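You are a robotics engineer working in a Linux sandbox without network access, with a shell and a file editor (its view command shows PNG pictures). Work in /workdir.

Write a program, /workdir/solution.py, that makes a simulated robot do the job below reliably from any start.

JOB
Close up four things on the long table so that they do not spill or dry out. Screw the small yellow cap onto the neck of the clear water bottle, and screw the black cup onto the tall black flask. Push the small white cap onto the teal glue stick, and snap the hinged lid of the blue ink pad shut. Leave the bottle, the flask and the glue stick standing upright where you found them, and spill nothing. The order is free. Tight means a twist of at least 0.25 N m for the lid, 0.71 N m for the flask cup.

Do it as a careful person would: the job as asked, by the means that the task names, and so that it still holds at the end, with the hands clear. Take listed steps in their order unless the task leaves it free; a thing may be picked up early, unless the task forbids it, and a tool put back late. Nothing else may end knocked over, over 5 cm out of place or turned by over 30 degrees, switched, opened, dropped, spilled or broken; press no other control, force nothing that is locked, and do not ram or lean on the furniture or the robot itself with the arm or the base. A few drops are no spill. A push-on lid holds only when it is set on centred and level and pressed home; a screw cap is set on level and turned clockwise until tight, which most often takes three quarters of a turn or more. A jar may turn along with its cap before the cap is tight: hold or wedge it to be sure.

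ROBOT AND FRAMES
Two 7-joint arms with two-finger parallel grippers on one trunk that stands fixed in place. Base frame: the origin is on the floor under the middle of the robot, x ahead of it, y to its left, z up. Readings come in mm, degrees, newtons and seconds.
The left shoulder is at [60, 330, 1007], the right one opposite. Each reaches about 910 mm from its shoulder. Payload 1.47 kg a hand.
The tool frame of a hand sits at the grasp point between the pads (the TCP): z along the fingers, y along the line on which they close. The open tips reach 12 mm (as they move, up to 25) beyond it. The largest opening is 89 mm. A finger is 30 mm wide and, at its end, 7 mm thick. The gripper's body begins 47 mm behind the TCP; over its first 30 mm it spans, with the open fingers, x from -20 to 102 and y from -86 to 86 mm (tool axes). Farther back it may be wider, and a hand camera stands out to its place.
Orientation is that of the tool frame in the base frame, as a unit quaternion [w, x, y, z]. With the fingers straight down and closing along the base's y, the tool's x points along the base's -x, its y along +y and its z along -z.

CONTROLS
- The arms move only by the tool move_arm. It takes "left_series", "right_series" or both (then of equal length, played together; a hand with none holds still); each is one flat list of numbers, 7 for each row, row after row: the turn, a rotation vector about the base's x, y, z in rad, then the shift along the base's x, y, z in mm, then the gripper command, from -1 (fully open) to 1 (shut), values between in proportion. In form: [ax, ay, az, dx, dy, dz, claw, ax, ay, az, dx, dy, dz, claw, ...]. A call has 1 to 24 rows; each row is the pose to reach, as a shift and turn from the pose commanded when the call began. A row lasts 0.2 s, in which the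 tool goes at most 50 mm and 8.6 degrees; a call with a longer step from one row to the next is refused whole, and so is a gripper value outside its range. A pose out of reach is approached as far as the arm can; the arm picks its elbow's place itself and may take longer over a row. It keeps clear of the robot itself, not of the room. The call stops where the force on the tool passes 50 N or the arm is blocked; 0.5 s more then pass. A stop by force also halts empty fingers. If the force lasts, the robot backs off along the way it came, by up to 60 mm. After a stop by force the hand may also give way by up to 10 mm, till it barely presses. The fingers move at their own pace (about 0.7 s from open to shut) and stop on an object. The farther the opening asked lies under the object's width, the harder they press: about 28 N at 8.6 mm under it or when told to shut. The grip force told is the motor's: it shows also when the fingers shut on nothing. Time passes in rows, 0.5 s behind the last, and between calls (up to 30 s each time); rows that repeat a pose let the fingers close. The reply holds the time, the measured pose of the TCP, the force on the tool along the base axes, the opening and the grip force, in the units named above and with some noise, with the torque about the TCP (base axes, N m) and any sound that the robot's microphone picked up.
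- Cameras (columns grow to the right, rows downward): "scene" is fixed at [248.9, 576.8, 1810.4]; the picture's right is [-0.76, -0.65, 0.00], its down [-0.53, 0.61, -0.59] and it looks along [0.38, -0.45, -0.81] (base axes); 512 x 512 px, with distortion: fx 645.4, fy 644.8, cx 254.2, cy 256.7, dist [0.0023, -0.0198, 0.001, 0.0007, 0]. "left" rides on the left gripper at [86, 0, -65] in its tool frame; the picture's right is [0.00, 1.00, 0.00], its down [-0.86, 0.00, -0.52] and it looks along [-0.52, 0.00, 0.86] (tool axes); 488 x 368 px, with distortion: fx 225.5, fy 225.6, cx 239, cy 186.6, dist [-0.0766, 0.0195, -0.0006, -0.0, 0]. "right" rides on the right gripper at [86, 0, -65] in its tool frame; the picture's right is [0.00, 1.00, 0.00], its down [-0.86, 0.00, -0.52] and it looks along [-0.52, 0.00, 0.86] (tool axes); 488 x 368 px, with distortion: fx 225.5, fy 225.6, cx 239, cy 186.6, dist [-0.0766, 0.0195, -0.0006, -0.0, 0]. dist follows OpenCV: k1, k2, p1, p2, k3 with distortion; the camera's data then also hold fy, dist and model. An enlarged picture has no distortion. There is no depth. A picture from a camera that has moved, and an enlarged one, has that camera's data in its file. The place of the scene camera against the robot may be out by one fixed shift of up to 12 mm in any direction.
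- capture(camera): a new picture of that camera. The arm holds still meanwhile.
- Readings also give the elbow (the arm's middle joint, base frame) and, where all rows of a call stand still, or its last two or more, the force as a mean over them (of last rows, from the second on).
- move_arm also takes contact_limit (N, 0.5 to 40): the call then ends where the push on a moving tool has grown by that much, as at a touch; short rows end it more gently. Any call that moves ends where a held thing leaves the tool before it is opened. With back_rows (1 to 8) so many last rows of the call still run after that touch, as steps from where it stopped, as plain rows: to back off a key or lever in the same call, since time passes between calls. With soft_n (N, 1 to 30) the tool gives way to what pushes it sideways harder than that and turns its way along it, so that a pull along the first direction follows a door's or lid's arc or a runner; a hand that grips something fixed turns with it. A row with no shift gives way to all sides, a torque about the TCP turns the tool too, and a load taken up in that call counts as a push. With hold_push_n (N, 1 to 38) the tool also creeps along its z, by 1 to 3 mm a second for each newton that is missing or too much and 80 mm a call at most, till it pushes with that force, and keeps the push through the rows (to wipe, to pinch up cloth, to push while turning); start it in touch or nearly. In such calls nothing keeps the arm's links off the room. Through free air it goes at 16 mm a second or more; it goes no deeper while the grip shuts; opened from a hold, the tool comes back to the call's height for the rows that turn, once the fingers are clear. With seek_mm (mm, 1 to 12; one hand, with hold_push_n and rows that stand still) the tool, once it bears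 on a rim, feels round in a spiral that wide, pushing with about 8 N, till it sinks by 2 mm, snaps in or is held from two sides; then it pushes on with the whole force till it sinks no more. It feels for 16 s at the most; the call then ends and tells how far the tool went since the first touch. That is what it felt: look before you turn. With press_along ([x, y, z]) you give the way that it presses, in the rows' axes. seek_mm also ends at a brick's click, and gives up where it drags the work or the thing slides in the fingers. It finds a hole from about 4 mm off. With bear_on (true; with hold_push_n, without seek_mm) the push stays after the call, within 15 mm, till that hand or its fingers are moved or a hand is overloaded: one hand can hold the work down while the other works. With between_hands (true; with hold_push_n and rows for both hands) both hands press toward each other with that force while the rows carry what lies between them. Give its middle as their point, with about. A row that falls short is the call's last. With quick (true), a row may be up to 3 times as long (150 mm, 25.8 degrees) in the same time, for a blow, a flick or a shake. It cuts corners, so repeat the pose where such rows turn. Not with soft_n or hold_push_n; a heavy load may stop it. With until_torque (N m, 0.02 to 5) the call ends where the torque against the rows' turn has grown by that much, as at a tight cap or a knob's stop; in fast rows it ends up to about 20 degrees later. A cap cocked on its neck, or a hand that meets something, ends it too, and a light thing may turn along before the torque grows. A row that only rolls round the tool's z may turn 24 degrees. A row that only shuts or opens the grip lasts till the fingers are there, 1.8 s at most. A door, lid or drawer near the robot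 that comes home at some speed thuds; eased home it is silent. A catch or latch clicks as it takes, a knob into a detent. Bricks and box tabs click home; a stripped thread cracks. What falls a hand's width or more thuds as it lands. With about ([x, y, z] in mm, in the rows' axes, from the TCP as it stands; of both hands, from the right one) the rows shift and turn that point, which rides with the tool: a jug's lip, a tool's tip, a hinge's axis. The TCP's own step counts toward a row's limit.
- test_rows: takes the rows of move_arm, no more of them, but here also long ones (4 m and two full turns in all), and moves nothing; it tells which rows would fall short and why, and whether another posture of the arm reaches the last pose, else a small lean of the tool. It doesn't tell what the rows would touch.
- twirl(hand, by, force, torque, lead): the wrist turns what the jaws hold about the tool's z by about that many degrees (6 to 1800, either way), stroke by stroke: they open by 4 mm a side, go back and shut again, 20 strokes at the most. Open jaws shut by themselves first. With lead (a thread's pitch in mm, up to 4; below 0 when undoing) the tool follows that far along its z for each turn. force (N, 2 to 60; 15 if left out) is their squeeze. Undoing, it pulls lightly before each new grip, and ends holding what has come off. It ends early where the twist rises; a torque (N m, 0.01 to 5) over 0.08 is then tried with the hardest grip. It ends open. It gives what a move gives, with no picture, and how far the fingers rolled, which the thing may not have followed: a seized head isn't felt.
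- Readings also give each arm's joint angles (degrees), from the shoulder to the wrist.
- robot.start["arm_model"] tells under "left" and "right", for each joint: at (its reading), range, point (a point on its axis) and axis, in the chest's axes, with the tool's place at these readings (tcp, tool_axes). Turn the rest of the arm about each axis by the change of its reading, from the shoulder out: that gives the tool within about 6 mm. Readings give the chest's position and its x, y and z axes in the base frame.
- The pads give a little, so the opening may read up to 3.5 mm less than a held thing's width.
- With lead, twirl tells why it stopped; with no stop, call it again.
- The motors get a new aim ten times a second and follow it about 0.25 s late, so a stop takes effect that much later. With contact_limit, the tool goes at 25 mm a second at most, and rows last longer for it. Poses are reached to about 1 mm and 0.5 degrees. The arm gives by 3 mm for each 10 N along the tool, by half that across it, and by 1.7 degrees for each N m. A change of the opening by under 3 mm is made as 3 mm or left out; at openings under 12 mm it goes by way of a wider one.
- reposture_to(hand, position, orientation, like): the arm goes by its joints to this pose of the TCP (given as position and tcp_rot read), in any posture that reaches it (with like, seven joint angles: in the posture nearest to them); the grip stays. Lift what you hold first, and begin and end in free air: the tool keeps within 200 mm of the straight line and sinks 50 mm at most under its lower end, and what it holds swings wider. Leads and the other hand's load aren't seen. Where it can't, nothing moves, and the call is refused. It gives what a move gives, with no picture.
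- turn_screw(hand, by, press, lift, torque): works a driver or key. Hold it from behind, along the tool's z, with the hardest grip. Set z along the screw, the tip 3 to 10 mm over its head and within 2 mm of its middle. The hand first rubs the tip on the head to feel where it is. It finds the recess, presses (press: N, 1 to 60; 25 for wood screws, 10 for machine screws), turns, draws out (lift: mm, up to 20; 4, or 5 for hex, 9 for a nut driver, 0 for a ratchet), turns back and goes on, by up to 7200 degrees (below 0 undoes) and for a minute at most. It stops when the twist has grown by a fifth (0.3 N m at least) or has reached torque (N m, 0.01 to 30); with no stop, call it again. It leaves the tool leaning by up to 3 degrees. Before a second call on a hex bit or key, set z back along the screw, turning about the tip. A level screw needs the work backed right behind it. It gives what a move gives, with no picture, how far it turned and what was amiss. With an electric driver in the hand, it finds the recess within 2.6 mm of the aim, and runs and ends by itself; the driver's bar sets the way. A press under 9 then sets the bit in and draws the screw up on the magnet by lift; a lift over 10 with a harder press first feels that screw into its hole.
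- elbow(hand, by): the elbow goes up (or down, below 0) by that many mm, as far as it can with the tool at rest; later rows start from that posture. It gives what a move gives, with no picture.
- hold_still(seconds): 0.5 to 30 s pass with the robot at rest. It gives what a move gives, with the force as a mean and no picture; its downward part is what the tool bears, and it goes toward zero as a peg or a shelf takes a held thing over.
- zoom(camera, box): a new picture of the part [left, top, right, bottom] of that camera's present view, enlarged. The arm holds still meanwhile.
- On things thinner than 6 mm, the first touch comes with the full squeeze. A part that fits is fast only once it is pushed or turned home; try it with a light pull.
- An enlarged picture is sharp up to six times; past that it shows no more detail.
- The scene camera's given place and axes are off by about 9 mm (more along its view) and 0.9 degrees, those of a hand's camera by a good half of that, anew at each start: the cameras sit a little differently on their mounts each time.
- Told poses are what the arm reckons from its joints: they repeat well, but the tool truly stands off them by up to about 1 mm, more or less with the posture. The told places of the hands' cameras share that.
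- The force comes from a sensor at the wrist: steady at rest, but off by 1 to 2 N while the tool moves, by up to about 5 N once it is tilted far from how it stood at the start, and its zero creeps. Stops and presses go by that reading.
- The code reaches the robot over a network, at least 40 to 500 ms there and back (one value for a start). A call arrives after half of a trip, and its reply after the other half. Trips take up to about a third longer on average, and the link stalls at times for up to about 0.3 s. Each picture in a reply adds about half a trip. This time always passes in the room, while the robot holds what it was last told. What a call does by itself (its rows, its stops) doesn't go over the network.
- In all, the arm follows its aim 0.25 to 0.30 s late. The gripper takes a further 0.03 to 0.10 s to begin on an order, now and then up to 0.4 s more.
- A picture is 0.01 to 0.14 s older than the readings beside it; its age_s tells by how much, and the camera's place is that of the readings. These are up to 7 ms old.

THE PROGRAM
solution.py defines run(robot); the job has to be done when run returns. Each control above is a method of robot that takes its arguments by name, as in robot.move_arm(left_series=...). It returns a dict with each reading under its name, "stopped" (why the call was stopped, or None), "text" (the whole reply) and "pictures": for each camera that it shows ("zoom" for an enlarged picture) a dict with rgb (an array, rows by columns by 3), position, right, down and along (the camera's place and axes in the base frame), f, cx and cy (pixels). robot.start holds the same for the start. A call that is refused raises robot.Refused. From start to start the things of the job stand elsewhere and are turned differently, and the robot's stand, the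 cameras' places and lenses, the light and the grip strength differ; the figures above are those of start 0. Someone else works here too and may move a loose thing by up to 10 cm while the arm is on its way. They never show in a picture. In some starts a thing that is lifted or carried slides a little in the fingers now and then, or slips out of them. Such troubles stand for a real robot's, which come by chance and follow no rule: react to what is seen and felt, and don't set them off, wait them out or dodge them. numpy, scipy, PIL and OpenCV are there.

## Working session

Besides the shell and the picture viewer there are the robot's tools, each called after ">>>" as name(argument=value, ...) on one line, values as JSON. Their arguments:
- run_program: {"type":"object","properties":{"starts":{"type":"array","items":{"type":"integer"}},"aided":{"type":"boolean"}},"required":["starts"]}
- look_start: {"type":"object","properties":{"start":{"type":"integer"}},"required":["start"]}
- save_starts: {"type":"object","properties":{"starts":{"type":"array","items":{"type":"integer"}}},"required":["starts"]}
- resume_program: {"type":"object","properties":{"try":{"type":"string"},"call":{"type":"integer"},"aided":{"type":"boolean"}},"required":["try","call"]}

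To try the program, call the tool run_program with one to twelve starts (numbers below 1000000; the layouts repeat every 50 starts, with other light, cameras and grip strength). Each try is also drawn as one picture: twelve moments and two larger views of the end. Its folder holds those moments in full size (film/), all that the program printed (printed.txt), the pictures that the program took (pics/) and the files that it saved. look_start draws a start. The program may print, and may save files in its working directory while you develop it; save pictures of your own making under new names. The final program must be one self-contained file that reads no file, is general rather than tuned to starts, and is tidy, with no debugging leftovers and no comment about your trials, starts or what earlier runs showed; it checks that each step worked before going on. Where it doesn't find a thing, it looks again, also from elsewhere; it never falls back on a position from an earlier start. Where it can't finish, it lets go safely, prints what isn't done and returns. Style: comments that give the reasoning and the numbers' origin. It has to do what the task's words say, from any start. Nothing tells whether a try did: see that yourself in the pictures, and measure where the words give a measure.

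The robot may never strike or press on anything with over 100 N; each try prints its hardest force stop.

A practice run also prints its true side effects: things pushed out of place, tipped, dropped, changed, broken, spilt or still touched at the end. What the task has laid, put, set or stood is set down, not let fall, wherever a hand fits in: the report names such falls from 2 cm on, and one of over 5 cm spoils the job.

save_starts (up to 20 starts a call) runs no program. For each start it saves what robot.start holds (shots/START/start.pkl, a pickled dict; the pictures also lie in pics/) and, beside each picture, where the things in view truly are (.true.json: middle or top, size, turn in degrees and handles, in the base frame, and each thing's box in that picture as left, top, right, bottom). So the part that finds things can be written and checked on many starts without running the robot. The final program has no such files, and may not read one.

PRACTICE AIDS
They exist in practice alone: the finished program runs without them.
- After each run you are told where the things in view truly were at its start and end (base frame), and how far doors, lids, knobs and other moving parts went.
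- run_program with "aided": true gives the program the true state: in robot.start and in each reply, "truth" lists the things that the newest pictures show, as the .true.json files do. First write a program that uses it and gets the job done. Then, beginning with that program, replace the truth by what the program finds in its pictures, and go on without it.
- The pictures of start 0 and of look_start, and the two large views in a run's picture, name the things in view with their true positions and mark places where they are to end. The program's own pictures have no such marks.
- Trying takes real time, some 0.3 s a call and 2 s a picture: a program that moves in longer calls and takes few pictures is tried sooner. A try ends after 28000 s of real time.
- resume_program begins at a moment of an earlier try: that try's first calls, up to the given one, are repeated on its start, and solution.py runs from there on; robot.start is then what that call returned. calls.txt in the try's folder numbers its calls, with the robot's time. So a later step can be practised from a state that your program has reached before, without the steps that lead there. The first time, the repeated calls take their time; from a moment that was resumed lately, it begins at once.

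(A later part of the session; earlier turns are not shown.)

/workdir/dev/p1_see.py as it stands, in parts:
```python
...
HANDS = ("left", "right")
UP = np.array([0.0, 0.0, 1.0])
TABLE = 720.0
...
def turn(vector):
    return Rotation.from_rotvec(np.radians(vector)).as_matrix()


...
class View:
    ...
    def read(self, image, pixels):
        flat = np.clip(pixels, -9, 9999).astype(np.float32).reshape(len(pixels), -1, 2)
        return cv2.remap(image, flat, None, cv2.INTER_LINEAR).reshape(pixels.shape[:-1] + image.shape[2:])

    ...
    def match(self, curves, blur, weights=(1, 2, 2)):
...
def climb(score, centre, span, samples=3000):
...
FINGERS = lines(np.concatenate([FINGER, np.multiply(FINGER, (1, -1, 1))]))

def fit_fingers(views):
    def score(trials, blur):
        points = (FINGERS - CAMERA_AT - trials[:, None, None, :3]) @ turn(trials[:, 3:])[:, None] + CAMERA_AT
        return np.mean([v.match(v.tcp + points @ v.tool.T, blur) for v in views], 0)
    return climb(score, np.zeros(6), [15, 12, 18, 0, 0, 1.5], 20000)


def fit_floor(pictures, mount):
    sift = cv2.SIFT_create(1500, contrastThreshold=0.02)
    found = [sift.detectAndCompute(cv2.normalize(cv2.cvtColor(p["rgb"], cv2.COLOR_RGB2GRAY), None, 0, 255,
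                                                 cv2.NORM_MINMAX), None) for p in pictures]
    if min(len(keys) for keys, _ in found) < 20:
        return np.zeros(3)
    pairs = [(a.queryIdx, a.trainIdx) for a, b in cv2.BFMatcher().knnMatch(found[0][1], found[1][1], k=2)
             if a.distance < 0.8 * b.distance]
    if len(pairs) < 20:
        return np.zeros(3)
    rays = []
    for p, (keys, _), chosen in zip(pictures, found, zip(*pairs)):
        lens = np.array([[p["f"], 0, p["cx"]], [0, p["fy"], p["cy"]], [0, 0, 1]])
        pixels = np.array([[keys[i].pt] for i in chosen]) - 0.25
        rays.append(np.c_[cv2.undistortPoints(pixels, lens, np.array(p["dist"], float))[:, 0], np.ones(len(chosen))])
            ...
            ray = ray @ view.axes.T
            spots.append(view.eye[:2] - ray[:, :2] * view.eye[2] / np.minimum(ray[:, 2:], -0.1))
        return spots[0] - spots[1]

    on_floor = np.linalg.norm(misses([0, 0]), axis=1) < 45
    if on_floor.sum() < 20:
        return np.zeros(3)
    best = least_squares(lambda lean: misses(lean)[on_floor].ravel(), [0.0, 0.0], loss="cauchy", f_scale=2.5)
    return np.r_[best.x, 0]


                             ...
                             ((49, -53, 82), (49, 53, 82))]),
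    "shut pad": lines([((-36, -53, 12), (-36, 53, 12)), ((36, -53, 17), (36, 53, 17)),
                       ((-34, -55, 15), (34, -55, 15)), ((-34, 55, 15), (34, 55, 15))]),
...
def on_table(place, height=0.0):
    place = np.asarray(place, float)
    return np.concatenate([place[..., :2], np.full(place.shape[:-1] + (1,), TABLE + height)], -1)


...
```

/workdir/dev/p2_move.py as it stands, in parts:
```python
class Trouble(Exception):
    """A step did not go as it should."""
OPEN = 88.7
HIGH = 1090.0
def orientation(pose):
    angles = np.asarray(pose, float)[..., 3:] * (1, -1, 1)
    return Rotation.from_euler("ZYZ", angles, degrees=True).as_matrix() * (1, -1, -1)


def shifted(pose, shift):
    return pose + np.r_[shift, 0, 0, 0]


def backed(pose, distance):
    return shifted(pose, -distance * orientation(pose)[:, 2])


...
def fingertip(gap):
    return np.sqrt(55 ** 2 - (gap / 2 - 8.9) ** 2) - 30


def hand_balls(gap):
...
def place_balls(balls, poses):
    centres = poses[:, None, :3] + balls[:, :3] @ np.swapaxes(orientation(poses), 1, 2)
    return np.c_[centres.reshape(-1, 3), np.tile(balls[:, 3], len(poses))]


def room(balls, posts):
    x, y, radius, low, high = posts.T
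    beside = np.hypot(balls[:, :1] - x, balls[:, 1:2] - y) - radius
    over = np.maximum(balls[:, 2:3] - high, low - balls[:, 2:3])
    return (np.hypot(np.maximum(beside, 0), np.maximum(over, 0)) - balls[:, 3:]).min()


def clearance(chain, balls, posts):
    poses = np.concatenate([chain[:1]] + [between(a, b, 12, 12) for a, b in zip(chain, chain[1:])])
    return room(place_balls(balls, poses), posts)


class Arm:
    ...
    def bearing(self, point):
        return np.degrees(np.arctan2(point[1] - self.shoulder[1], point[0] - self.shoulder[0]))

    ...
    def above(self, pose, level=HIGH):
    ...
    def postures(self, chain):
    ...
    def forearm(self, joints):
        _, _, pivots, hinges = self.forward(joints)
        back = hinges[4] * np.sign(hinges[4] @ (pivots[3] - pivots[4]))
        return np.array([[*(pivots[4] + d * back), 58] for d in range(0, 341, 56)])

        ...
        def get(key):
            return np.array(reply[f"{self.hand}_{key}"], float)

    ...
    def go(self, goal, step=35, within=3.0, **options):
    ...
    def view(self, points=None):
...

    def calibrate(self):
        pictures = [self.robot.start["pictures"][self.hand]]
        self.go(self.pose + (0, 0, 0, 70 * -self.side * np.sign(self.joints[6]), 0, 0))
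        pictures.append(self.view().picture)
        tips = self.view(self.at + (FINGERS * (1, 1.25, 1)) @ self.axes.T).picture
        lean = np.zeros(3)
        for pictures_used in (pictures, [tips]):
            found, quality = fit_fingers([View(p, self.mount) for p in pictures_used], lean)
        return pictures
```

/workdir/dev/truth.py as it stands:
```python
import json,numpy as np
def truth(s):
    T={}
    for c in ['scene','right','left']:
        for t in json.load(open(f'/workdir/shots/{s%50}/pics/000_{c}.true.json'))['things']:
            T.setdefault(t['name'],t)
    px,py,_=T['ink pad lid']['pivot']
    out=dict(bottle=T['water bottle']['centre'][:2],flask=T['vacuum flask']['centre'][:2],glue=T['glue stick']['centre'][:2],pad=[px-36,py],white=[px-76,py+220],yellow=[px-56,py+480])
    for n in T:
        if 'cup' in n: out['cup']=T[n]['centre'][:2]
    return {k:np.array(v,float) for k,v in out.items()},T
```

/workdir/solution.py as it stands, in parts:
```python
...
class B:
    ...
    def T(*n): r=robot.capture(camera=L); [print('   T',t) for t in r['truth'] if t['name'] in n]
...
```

```bash
cd /workdir; python - <<'E'
s=open('dev/p1_see.py').read()
a=s.index("def fit_fingers"); b=s.index("def fit_floor")
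s=s[:a]+'''def fit_fingers(pictures, mount, span):
    views = [View(p, mount) for p in pictures]

    def score(trials, blur):
        points = (FINGERS - mount[0] - trials[:, None, None, :3]) @ turn(trials[:, 3:] * UP)[:, None] + mount[0]
        return np.mean([v.match(v.tcp + points @ v.tool.T, blur) for v in views], 0)

    best, quality = climb(score, np.zeros(4), span, 20000)
    return (mount[0] + best[:3], turn(best[3] * UP) @ mount[1]), quality


'''+s[b:]
s=s.replace('''        return np.zeros(3)
''','''        return mount
''').replace("    return np.r_[best.x, 0]\n","    return mount[0], turn([*best.x, 0]) @ mount[1]\n")
open('dev/p1_see.py','w').write(s)
s=open('dev/p2_move.py').read()
a=s.index("    def calibrate")
s=s[:a]+'''    def calibrate(self):
        pictures = [self.robot.start["pictures"][self.hand]]
        self.go(self.pose + (0, 0, 0, -70 * self.side * np.sign(self.joints[6]), 0, 0))
        pictures.append(self.view().picture)
        rough, _ = fit_fingers(pictures, self.mount, [15, 12, 18, 1.5])
        self.mount, quality = fit_fingers(pictures, fit_floor(pictures, rough), [3, 3, 3, 0.5])
        if quality < 0.3:
            raise Trouble(f"the {self.hand} camera does not show its fingers")
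        return [View(p, self.mount) for p in pictures]
'''
open('dev/p2_move.py','w').write(s)
E
cat > dev/p3_job.py <<'E'


Grip = namedtuple("Grip", "height width opening")
GRIPS = {
    "yellow": Grip(26.8, 31.5, 55), "white": Grip(33, 24.5, 48), "cup": Grip(55, 72.5, OPEN),
    "bottle": Grip(210, 28, 56), "flask": Grip(230, 55.5, 82), "glue": Grip(60, 24.5, 48),
    "capped bottle": Grip(215, 31.5, 58), "capped flask": Grip(242, 72.5, OPEN), "capped glue": Grip(60, 24.5, 48),
}
BULK = {
    "yellow": [(16, 13)], "white": [(12.5, 29)], "cup": [(37, 66)], "glue": [(12.5, 97)],
    "bottle": [(32, 160), (19, 217)], "flask": [(38, 265)],
}
Cap = namedtuple("Cap", "name rim seated home tight aim")
CAPS = {
    "bottle": Cap("yellow", 213, 206, 203.3, 0.25, 0.38),
    "flask": Cap("cup", 253, 203, 199.2, 0.71, 0.92),
    "glue": Cap("white", 89, 69, 68, None, None),
}
HOLD_HEIGHT, HOLD_TILT = 120, 75
HOLD_WIDTH = {"bottle": 61.5, "flask": 74.1}
Plan = namedtuple("Plan", "cost arm chain joints")


def outward(pose):
    return np.array([np.cos(np.radians(pose[3])), np.sin(np.radians(pose[3])), 0])


def as_posts(balls):
    return np.c_[balls[:, :2], balls[:, 3], balls[:, 2] - balls[:, 3], balls[:, 2] + balls[:, 3]]


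def cheapest(plans, cost=lambda plan: plan.cost):
    return min(filter(None, plans), key=cost, default=None)


class Planner:
    def __init__(self, arms):
        self.arms, self.place, self.shut, self.failed = arms, {}, set(), []

    def shape(self, name):
        return name if name not in self.shut else "shut pad" if name == "pad" else "capped " + name

    def posts(self, *skip, **moved):
        posts = [(0, 0, 1, 0, 1)]
        for name, place in {**self.place, **moved}.items():
            if name in skip:
                continue
            if name != "pad":
                posts += [(*place[:2], radius, TABLE, TABLE + height) for radius, height in BULK[name]]
                continue
            parts = [(x, y, 22, 19) for x in (-18, 18) for y in (-38, -13, 13, 38)]
            if "pad" not in self.shut:
                parts += [(47, y, 13, 85) for y in np.linspace(-46, 46, 7)]
            posts += [(*(place[:2] + turn(place[2] * UP)[:2, :2] @ (x, y)), radius, TABLE, TABLE + height)
                      for x, y, radius, height in parts]
        return np.array(posts, float)

    def choose(self, options, balls, posts, need=5):
        ranked = []
        for cost, arm, chain in options:
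            stretch = max(arm.stretch(pose) for pose in chain)
            space = clearance(np.array(chain), balls, posts) if stretch < 638 else 0
            if space > need:
                cost += 3 * max(0, 30 - space) + max(0, arm.stretch(chain[len(chain) // 2]) - 590)
                cost += 60 * sum(np.abs(pose - chain[0]).max() < 8 for pose in self.failed)
                ranked.append(Plan(cost, arm, chain, None))
        for plan in sorted(ranked, key=lambda plan: plan.cost)[:6]:
            joints = plan.arm.postures(plan.chain)
            if joints and room(np.concatenate([plan.arm.forearm(q) for q in joints]), posts) > 15:
                return plan._replace(joints=joints)
        return None

    def stances(self, arm, point, tilts, swerves=(0, 20, 40, 60, 80, 100), roll=0):
        for tilt, swerve in itertools.product(tilts, {s * a for a in swerves for s in (1, -1)}):
            yield 0.5 * tilt + 0.2 * abs(swerve), np.r_[point, arm.bearing(point) + swerve, tilt, roll]

    def pick(self, arm, name, tilt, posts):
        grip = GRIPS[name]
        options = [(cost, arm, [arm.above(backed(pose, 70)), backed(pose, 70), pose])
                   for cost, pose in self.stances(arm, on_table(self.place[name], grip.height), [tilt])]
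        return self.choose(options, hand_balls(grip.opening), posts)

    def put(self, arm, vessel, place, tilt, posts):
        cap = CAPS[vessel]
        grip, options = GRIPS[cap.name], []
        for cost, over in self.stances(arm, on_table(place, cap.rim + grip.height + 6), [tilt]):
            look = shifted(over, 30 * UP - 62 * outward(over))
            seat = shifted(over, (cap.home - cap.rim - 6) * UP)
            chain = [arm.above(look), look, shifted(over, 10 * UP), seat]
            if cap.tight:
                chain += [seat + (0, 0, 0, 150, 0, 0), seat, seat - (0, 0, 0, 150, 0, 0), seat]
                cost += abs(over[3] - arm.bearing(place))
            options.append((cost, arm, chain + [backed(seat, 60)]))
        return self.choose(options, hand_balls(grip.opening), posts)

    def push_on(self):
        pairs = []
        for arm, tilt in itertools.product(self.arms, (0, 20, 32, 45)):
            put = self.put(arm, "glue", self.place["glue"], tilt, self.posts("glue", "white"))
            pick = put and self.pick(arm, "white", tilt, self.posts("white"))
            pairs.append(pick and (pick, put))
        return cheapest(pairs, lambda pair: pair[0].cost + pair[1].cost)

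    def screw_on(self, vessel, place):
        cap = CAPS[vessel].name
        top, holder = sorted(self.arms, key=lambda arm: np.linalg.norm(arm.shoulder[:2] - self.place[cap][:2]))
        if top.stretch(np.r_[on_table(place, CAPS[vessel].rim + 60), 0, 0, 0]) > 630:
            return None
        options = []
        for cost, pose in self.stances(holder, on_table(place, HOLD_HEIGHT), [HOLD_TILT], (0, 15, 30, 45), 180):
            pose = shifted(pose, -3 * outward(pose))
            hover = shifted(pose, -110 * outward(pose))
            options.append((cost, holder, [holder.above(hover, HIGH + 30), hover, pose]))
        hold = self.choose(options, hand_balls(OPEN), self.posts(vessel), need=8)
        if not hold:
            return None
        held_by = as_posts(np.r_[place_balls(hand_balls(OPEN), hold.chain[-1][None]), holder.forearm(hold.joints[-1])])
        pick = self.pick(top, cap, 0, np.r_[self.posts(cap, **{vessel: place}), held_by])
        put = pick and self.put(top, vessel, place, 0, np.r_[self.posts(cap, vessel), held_by])
        return put and (hold, pick, put)

    def inside(self, points, margin):
        corners = np.array([p[:2] for p in self.ground])
        sides = ConvexHull(corners, qhull_options="QJ").equations
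        return (points @ sides[:, :2].T + sides[:, 2]).max(-1) < margin

    def low_path(self, name, goal, lift):
        start, radius = self.place[name][:2], BULK[name][0][0]
        posts = self.posts(name)
        posts = posts[(posts[:, 4] > TABLE + lift - 12) | (posts[:, 3] == 0)]
        random = np.random.default_rng(0)
        bends = np.array([start, goal[:2]]) + random.normal(size=(1500, 2, 2)) * random.uniform(0, 150, (1500, 1, 1))
        bends[0] = np.linspace(start, goal[:2], 4)[1:3]
        paths = np.concatenate([np.tile(start, (1500, 1, 1)), bends, np.tile(goal[:2], (1500, 1, 1))], 1)
        steps = np.diff(paths, axis=1)
        points = (paths[:, :-1, None] + steps[:, :, None] * np.linspace(0, 1, 16)[:, None]).reshape(1500, -1, 2)
        gaps = np.linalg.norm(points[:, :, None] - posts[:, :2], axis=-1) - posts[:, 2] - radius
        spare = (gaps - np.minimum(np.minimum(gaps[0, 0], gaps[0, -1]) - 1, 14)).min((1, 2))
        costs = np.linalg.norm(steps, axis=-1).sum(1) + 6 * np.maximum(0, 35 - gaps.min(2)).mean(1)
        costs[(spare < 0) | ~self.inside(points, 25).all(1)] = np.inf
        if np.isinf(costs.min()):
            return None
        return paths[costs.argmin()] if costs.argmin() else paths[0, ::3]

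    def carry(self, name, goal):
        grip = GRIPS[self.shape(name)]
        for lift in (15, 45, 105):
            path = self.low_path(name, goal, lift)
            if path is None:
                continue
            options = []
            for arm in self.arms:
                farthest = max(path, key=lambda p: np.linalg.norm(p - arm.shoulder[:2]))
                for cost, pose in self.stances(arm, on_table(farthest, grip.height), (20, 32, 45), (0, 20, 40, 60)):
                    way = [np.r_[point, pose[2:]] for point in path]
                    start, end = backed(way[0], 70), backed(way[-1], 70)
                    options.append((cost + 2 * (lift - 15), arm, [arm.above(start), start, way[0],
                                    *(shifted(p, lift * UP) for p in way), way[-1], end, arm.above(end)]))
            plan = self.choose(options, hand_balls(grip.opening), self.posts(name))
            if plan:
                return plan
        return None

    def free_spots(self, name):
        spots = np.mgrid[200:900:20.0, -500:600:20.0].reshape(2, -1).T
        spots = spots[self.inside(spots, 10)]
        posts = self.posts(name)
        gaps = (np.linalg.norm(spots[:, None] - posts[:, :2], axis=-1) - posts[:, 2]).min(1) - BULK[name][0][0]
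        return np.c_[spots, np.zeros(len(spots))][gaps > 25], gaps[gaps > 25]

    def bring_near(self, vessel):
        spots, gaps = self.free_spots(vessel)
        reach = np.max([np.linalg.norm(spots[:, :2] - arm.shoulder[:2], axis=1) for arm in self.arms], 0)
        costs = 0.3 * np.linalg.norm(spots - self.place[vessel], axis=1) + np.abs(reach - 600) - np.minimum(gaps, 80)
        found = []
        for _ in range(40):
            spot = spots[costs.argmin()]
            costs[np.linalg.norm(spots - spot, axis=1) < 30] = np.inf
            work = self.screw_on(vessel, spot)
            plan = work and self.carry(vessel, spot)
            if plan:
                found.append(plan._replace(cost=plan.cost + sum(part.cost for part in work)))
            if len(found) == 3 or np.isinf(costs.min()):
                break
        return cheapest(found)

    def snap(self):
        place, options = self.place["pad"], []
        back = turn(place[2] * UP)[:, 0]
        for arm, aside, roll in itertools.product(self.arms, (0, -22, 22, -42, 42), (0, 90, -90)):
            origin = on_table(place) + aside * np.cross(UP, back)
            for cost, pose in self.stances(arm, origin, (0, 18, 32), (0, 30), roll):
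                axes = orientation(pose)
                half, drop = np.abs(np.array([back, UP]) @ axes[:, :2]) @ (16, 7)
                corners = [(65 + 22 * np.tan(np.radians(pose[4])), 60), (42, 66), (21, 64), (5, 57), (-8, 46), (-30, 36)]
                way = [shifted(pose, (x + half) * back + (z + drop) * UP - fingertip(0) * axes[:, 2]) for x, z in corners]
                press = shifted(way[-1], -18 * UP - (half - 7) * back)
                chain = [arm.above(backed(way[0], 60)), backed(way[0], 60), *way, shifted(press, 12 * UP), press]
                options.append((cost + 0.5 * abs(aside) + 0.1 * abs(roll), arm, chain + [backed(press, 70)]))
        return self.choose(options, hand_balls(0), self.posts("pad"))
E
cat > dev/t_plan.py <<'E'
import sys,pickle,time,types; sys.path.insert(0,'dev')
exec(open('dev/p1_see.py').read()+open('dev/p2_move.py').read()+open('dev/p3_job.py').read())
from truth import truth
CUP={0:[-40,-338],1:[0,-290],3:[-84,-288],4:[-40,-342],5:[-96,-286],6:[-40,-352],7:[-48,-358],8:[-34,-248],9:[-40,-258],10:[-48,-344],11:[-40,-232],12:[-46,-346],14:[-76,-292],15:[-46,-356],17:[-70,-290],18:[-66,-286],19:[0,-294],20:[-82,-290],21:[-14,-294],22:[-16,-294],23:[-46,-258],25:[-46,-356],26:[-42,-332],27:[-40,-232],28:[-34,-322],29:[-40,-346],30:[-40,-360],31:[-4,-290],32:[-46,-338],33:[-40,-242],34:[-40,-362],35:[-36,-334],36:[-84,-292],37:[-46,-234],38:[-36,-362],39:[-78,-284],40:[-88,-288],41:[-42,-248],42:[-44,-242],43:[-34,-364],44:[-42,-260],45:[-42,-266],46:[-44,-338],47:[-42,-250],48:[-42,-266],49:[-40,-376]}
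def world(s):
    st=pickle.load(open(f'shots/{s}/start.pkl','rb')); T,_=truth(s); T['cup']=T['pad']+CUP.get(s,[-40,-300])
    rb=types.SimpleNamespace(start=st); P=Planner([Arm(rb,h) for h in HANDS]); P.place={k:np.r_[v,0] for k,v in T.items()}; P.ground=list(P.place.values())
    return P
d=lambda p,i=2: f"{p.arm.hand[0]}{p.chain[i][3]:.0f}/{p.chain[i][4]:.0f}/{p.chain[i][5]:.0f}:{p.cost:.0f}" if p else 'NONE'
if __name__=='__main__':
  for s in eval(sys.argv[1]):
    P=world(s); t0=time.time(); o=[f'{s}']
    p=P.snap(); o.append('ink '+d(p))
    if p: P.shut.add('pad')
    p=P.push_on(); o.append('glue '+(d(p[0])+' '+d(p[1]) if p else 'NONE'))
    if p: P.shut.add('glue'); del P.place['white']
    for v in('bottle','flask'):
        home=P.place[v]; p=P.screw_on(v,home)
        if p: o.append(f'| {v} inplace '+' '.join(d(x) for x in p))
        else:
            c=P.bring_near(v); o.append(f'| {v} carry '+d(c))
            if not c: continue
            P.place[v]=np.r_[c.chain[-3][:2],0]; o.append(f'{P.place[v][:2].astype(int)} lift{c.chain[3][2]-c.chain[2][2]:.0f} n{len(c.chain)-6}'); 
        P.shut.add(v); del P.place[CAPS[v].name]
        if not p: o.append('back '+d(P.carry(v,home))); P.place[v]=home
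    print(' '.join(o),f'{time.time()-t0:.0f}s',flush=True)
E
export OMP_NUM_THREADS=1 OPENBLAS_NUM_THREADS=1; (python dev/t_plan.py "range(0,25)" > /tmp/a.txt 2>&1 &  python dev/t_plan.py "range(25,50)" > /tmp/b.txt 2>&1; wait); cat /tmp/a.txt /tmp/b.txt
```

```text
0 ink l-29/18/0:9 glue r43/32/0:16 r18/32/0:16 | bottle carry l-7/20/0:84 [640 120] lift15 n2 back l-7/32/0:16 | flask carry r-4/20/0:83 [ 620 -140] lift15 n4 back r-4/20/0:10 8s
1 ink l-40/0/0:0 glue l-22/0/0:0 l-19/0/0:0 | bottle carry l4/20/0:84 [480 160] lift15 n2 back l4/20/0:10 | flask inplace l-71/75/180:44 r-2/0/0:0 r11/0/0:39 6s
2 ink r28/0/0:0 glue l0/0/0:54 l-55/0/0:8 | bottle carry l-13/20/0:84 [540  80] lift15 n4 back l-13/20/0:10 | flask inplace l-31/75/180:40 r-44/0/0:74 r9/0/0:33 6s
3 ink r20/18/0:9 glue r38/32/0:16 r14/32/0:16 | bottle carry l4/20/0:84 [620 100] lift15 n2 back l4/20/0:10 | flask carry r-9/20/0:83 [ 600 -220] lift15 n4 back r-9/20/0:10 8s
4 ink r21/0/0:0 glue l-23/0/0:0 l-32/0/0:0 | bottle carry l-13/20/0:84 [580 120] lift15 n2 back l-13/20/0:10 | flask carry r3/20/0:83 [ 580 -280] lift15 n2 back r3/32/0:16 7s
5 ink l-29/18/0:9 glue l48/20/0:22 l-39/20/0:18 | bottle inplace r65/75/180:40 l13/0/0:0 l-1/0/0:34 | flask carry r13/20/0:83 [ 580 -100] lift15 n4 back r13/20/0:10 5s
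6 ink l-31/18/0:9 glue l-13/32/0:16 l25/32/0:24 | bottle carry l-14/20/0:84 [580 200] lift15 n4 back l-14/20/0:10 | flask carry r12/20/0:83 [ 580 -180] lift15 n2 back r12/32/0:16 7s
7 ink r28/18/0:9 glue l-12/0/0:9 l-5/0/0:0 | bottle carry l-18/20/0:84 [640 160] lift15 n2 back l-18/32/0:16 | flask carry r14/20/0:83 [ 660 -180] lift15 n2 back r14/20/0:10 6s
8 ink l-32/18/90:39 glue l-18/20/0:10 l-1/20/0:10 | bottle carry l7/20/0:84 [580 160] lift15 n4 back l25/20/0:10 | flask carry r18/20/0:154 [ 580 -200] lift15 n4 back r18/20/0:10 5s
9 ink l-38/18/90:18 glue l-23/20/0:10 l-9/20/0:10 | bottle carry l4/20/0:84 [580 140] lift15 n4 back l13/20/0:10 | flask carry r30/20/0:86 [580  20] lift15 n4 back r23/32/0:16 6s
10 ink r24/18/0:9 glue l-17/32/0:16 l-23/32/0:16 | bottle carry l4/20/0:84 [620 160] lift15 n2 back l4/32/0:16 | flask carry r-7/20/0:83 [ 620 -240] lift15 n2 back r-7/32/0:16 7s
11 ink l-31/18/0:9 glue l7/0/0:4 l-17/0/0:4 | bottle carry l-1/20/0:84 [580 200] lift15 n2 back l-1/20/0:10 | flask carry NONE 6s
12 ink l2/18/0:107 glue l-13/0/0:0 l-35/0/0:0 | bottle carry l-17/20/0:84 [560 180] lift15 n2 back l-17/20/0:10 | flask carry r23/20/0:83 [ 560 -180] lift15 n4 back r23/20/0:10 9s
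13 ink l-38/18/0:9 glue l-23/20/0:10 l-17/20/0:10 | bottle carry l-31/20/0:84 [540  40] lift15 n4 back l-31/20/0:10 | flask inplace l-33/75/180:40 r-9/0/0:0 r12/0/0:33 8s
14 ink l-31/18/0:9 glue r46/32/0:16 r-19/32/0:25 | bottle carry l9/20/0:84 [580 200] lift15 n2 back l9/32/0:16 | flask carry l-43/20/0:91 [ 560 -160] lift15 n2 back r15/20/0:10 11s
15 ink r26/0/0:0 glue r43/20/0:10 r15/20/0:10 | bottle carry l0/20/0:84 [580 160] lift15 n2 back l0/20/0:10 | flask carry r-2/20/0:83 [ 580 -200] lift15 n4 back r-2/20/0:10 10s
16 ink r23/0/0:0 glue l-25/20/0:10 l-14/20/0:10 | bottle carry l-0/20/0:84 [520 100] lift15 n2 back l-0/20/0:10 | flask inplace l-41/75/180:40 r70/0/0:46 r4/0/0:33 7s
17 ink r52/18/0:36 glue l-18/20/0:10 l-30/20/0:10 | bottle carry l12/20/0:84 [580 160] lift15 n2 back l12/20/0:10 | flask carry r7/20/0:87 [ 560 -200] lift15 n2 back r7/20/0:14 9s
18 ink l-29/18/0:9 glue l-12/20/0:30 l-27/20/0:20 | bottle carry l-3/20/0:84 [620 180] lift15 n4 back l-7/20/0:10 | flask carry r7/20/0:112 [ 620 -160] lift15 n2 back r7/20/0:10 9s
19 ink r20/18/0:9 glue r38/20/0:10 r23/20/0:24 | bottle carry l-22/20/0:84 [640 100] lift15 n2 back l-22/32/0:16 | flask carry r6/20/0:87 [ 660 -260] lift15 n2 back r6/20/0:10 8s
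20 ink l-62/32/90:52 glue l-18/20/0:10 l-8/20/0:10 | bottle carry l9/20/0:84 [580 160] lift15 n4 back l20/20/0:10 | flask carry r18/20/0:91 [ 560 -200] lift15 n4 back r19/20/0:10 9s
21 ink r27/0/90:33 glue r43/20/0:64 r19/20/0:10 | bottle inplace r64/75/180:40 l5/0/0:0 l-16/0/0:34 | flask carry r36/20/0:143 [540  20] lift45 n2 back r36/20/0:70 6s
22 ink r49/0/0:17 glue r40/20/0:10 r20/20/0:10 | bottle carry l11/20/0:84 [580  20] lift15 n2 back l11/20/0:10 | flask inplace l-33/75/180:40 r-48/0/0:56 r5/0/0:33 6s
23 ink l-65/32/90:60 glue l-23/32/0:16 l-35/32/0:52 | bottle inplace r53/75/180:40 l4/0/0:0 l-15/0/0:42 | flask carry r18/32/0:90 [580  20] lift15 n4 back r18/32/0:16 5s
24 ink r38/0/0:11 glue l-39/0/0:0 l-21/0/0:0 | bottle inplace r63/75/180:40 l8/0/0:0 l-15/0/0:34 | flask inplace l-83/75/180:44 r-16/0/0:0 r15/0/0:33 4s
25 ink r24/0/0:13 glue l-38/0/0:4 l-38/0/0:0 | bottle inplace r65/75/180:40 l9/0/0:0 l-5/0/0:34 | flask carry r3/20/0:83 [ 540 -200] lift15 n2 back r3/20/0:10 5s
26 ink l-40/0/0:0 glue l-42/0/0:12 l-16/0/0:0 | bottle carry l3/20/0:84 [480 140] lift15 n4 back l3/20/0:10 | flask carry r5/20/0:83 [ 480 -200] lift15 n2 back r5/20/0:10 8s
27 ink l-31/18/0:9 glue l-13/0/0:0 l-5/0/0:0 | bottle carry l21/20/0:144 [580 160] lift45 n4 back l21/20/0:10 | flask carry NONE 5s
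28 ink l-31/18/0:9 glue l-13/0/0:0 l-21/0/0:13 | bottle carry l-7/20/0:84 [580 200] lift15 n2 back l-7/32/0:16 | flask carry r1/20/0:83 [ 580 -140] lift15 n4 back r-5/20/0:10 7s
29 ink l-31/18/0:9 glue r46/20/0:10 r16/20/0:28 | bottle inplace r-7/75/180:76 l15/0/0:0 l-13/0/0:56 | flask carry r-6/20/0:83 [ 580 -180] lift15 n2 back r-6/20/0:10 4s
30 ink r21/18/0:21 glue r40/0/0:27 r13/0/0:0 | bottle inplace r47/75/180:40 l4/0/0:0 l-33/0/0:34 | flask carry r-5/20/0:83 [ 580 -280] lift15 n2 back r-5/20/0:10 5s
31 ink l-32/32/90:46 glue l-18/0/0:0 l-2/0/0:0 | bottle carry l-10/20/0:84 [620 120] lift15 n2 back l-10/20/0:10 | flask carry r19/20/0:87 [ 600 -200] lift15 n4 back r19/20/0:10 8s
32 ink r29/18/-90:56 glue r43/20/0:10 r21/20/0:10 | bottle carry l-22/20/0:84 [620 100] lift15 n2 back l-22/20/0:10 | flask carry r3/20/0:83 [ 580 -200] lift15 n2 back r3/20/0:10 7s
33 ink r26/0/0:0 glue l-18/20/0:10 l0/20/0:10 | bottle carry l-28/20/0:84 [560  60] lift15 n4 back l-28/20/0:10 | flask carry r34/32/0:97 [560  60] lift15 n4 back r31/20/0:10 6s
34 ink r26/0/0:0 glue l-18/0/0:0 l-40/0/0:0 | bottle carry l-19/20/0:84 [540 100] lift15 n2 back l-19/32/0:16 | flask carry r-11/20/0:83 [ 540 -220] lift15 n4 back r-11/20/0:10 6s
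35 ink l-29/18/0:9 glue l-32/0/0:41 l-7/0/0:0 | bottle carry l1/20/0:84 [620 180] lift15 n4 back l1/20/0:10 | flask carry r10/20/0:83 [ 620 -140] lift15 n2 back r10/20/0:10 8s
36 ink l-29/18/0:9 glue l-12/20/0:10 l-0/20/0:14 | bottle carry l9/32/0:90 [620 160] lift15 n4 back l9/32/0:16 | flask carry r10/20/0:83 [ 600 -120] lift15 n2 back r10/20/0:10 7s
37 ink r21/0/0:0 glue l-23/20/0:10 l-4/20/0:10 | bottle carry l5/20/0:84 [580 140] lift15 n4 back l13/20/0:10 | flask carry r34/20/0:144 [580  20] lift45 n4 back r34/20/0:70 9s
38 ink r24/18/0:9 glue l-17/20/0:10 l-25/20/0:10 | bottle carry l-3/20/0:84 [620 160] lift15 n2 back l-3/32/0:16 | flask carry r2/20/0:83 [ 640 -200] lift15 n2 back r2/32/0:16 11s
39 ink r24/18/0:12 glue r41/20/0:10 r15/20/0:16 | bottle carry l16/20/0:84 [620 160] lift15 n4 back l16/20/0:10 | flask carry r-8/20/0:91 [ 600 -200] lift15 n4 back r-8/20/0:10 11s
40 ink r21/0/0:0 glue l-23/20/0:10 l-28/20/0:10 | bottle carry l-31/20/0:84 [540  40] lift15 n4 back l-31/20/0:10 | flask carry r45/20/0:83 [540  40] lift15 n4 back r38/20/0:10 12s
41 ink r-6/18/0:15 glue r41/45/0:22 r-2/45/0:115 | bottle carry l19/20/0:144 [620 160] lift45 n2 back l19/20/0:10 | flask carry r12/20/0:112 [ 620 -180] lift15 n4 back r12/20/0:10 8s
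42 ink r28/0/0:0 glue l-20/0/0:0 l-12/0/0:0 | bottle carry l-23/20/0:84 [500 140] lift15 n4 back l-23/20/0:10 | flask carry r33/20/0:87 [500 120] lift15 n4 back r37/20/0:10 8s
43 ink l-28/18/90:41 glue r46/20/0:10 r-3/20/0:59 | bottle carry l-7/20/0:84 [580 160] lift15 n2 back l-7/32/0:16 | flask carry r22/20/0:143 [ 580 -180] lift45 n4 back r22/20/0:70 10s
44 ink r-6/18/0:15 glue l-17/0/0:16 l-24/0/0:6 | bottle inplace r63/75/180:40 l9/0/0:0 l-7/0/0:34 | flask inplace l-31/75/180:40 r-19/0/0:15 r13/0/0:33 5s
45 ink r24/18/0:9 glue l23/45/0:104 l-103/45/0:96 | bottle inplace r59/75/180:40 l9/0/0:0 l-9/0/0:34 | flask carry r5/20/0:115 [ 620 -200] lift15 n4 back r5/20/0:10 5s
46 ink r28/0/0:0 glue l-20/0/0:0 l-18/0/0:0 | bottle carry l-4/20/0:84 [520 100] lift15 n4 back l-4/20/0:10 | flask carry r-12/20/0:83 [ 520 -240] lift15 n4 back r-12/20/0:10 9s
47 ink l-29/18/0:9 glue l-12/0/0:17 l-17/0/0:0 | bottle carry l0/20/0:84 [620 120] lift15 n4 back l0/32/0:16 | flask carry r7/20/0:134 [ 620 -140] lift15 n4 back r7/32/0:16 8s
48 ink r24/18/0:9 glue l-17/45/0:22 l-22/45/0:42 | bottle carry l-4/20/0:84 [620  80] lift15 n4 back l18/20/0:10 | flask carry r9/20/0:115 [ 620 -200] lift15 n4 back r9/20/0:10 9s
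49 ink l-31/18/0:9 glue r46/32/0:16 r26/32/0:18 | bottle inplace r67/75/180:40 l15/0/0:0 l-2/0/0:34 | flask carry r11/20/0:83 [ 580 -180] lift15 n2 back r11/32/0:16 6s
```

```bash
cd /workdir; cat > /tmp/d.py <<'E'
import sys; sys.path.insert(0,'dev')
from t_plan import *
for s in (11,27):
    P=world(s); P.shut|={'pad','glue','bottle'}; del P.place['white'],P.place['yellow']
    print({k:v[:2].tolist() for k,v in P.place.items()})
    spots,gaps=P.free_spots('flask')
    top=P.arms[1]
    for sp,g in zip(spots,gaps):
        if top.stretch(np.r_[on_table(sp,313),0,0,0])<=630 and sp[1]>-330:
            w=P.screw_on('flask',sp); print(sp[:2],round(g),w and [d(x) for x in w], w and [P.low_path('flask',sp,l) is not None for l in (15,45,105)])
E
python /tmp/d.py
```

```text
{'bottle': [722.0, 314.0], 'flask': [736.0, -185.0], 'glue': [693.0, 137.0], 'pad': [620.0, -10.0], 'cup': [580.0, -242.0]}
[ 580. -140.] 27 None None
[ 600. -140.] 29 None None
[ 620. -140.] 34 None None
[ 640. -160.] 27 None None
[ 640. -140.] 32 None None
[ 660. -180.] 26 None None
[ 660. -160.] 40 None None
[ 660. -140.] 35 None None
[ 680. -200.] 33 None None
[ 680. -180.] 43 None None
[ 680. -160.] 54 None None
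{'bottle': [675.0, 561.0], 'flask': [710.0, -286.0], 'glue': [649.0, 280.0], 'pad': [620.0, -10.0], 'cup': [580.0, -242.0]}
[ 580. -140.] 27 None None
[ 600. -140.] 29 None None
[ 620. -140.] 34 None None
[ 640. -160.] 27 None None
[ 640. -140.] 32 None None
[ 660. -180.] 26 None None
[ 660. -160.] 40 None None
[ 660. -140.] 35 None None
[ 680. -280.] 32 None None
[ 680. -260.] 27 None None
[ 680. -240.] 25 None None
[ 680. -220.] 27 None None
[ 680. -200.] 33 None None
[ 680. -180.] 43 None None
[ 680. -160.] 54 None None
[ 700. -280.] 51 None None
```

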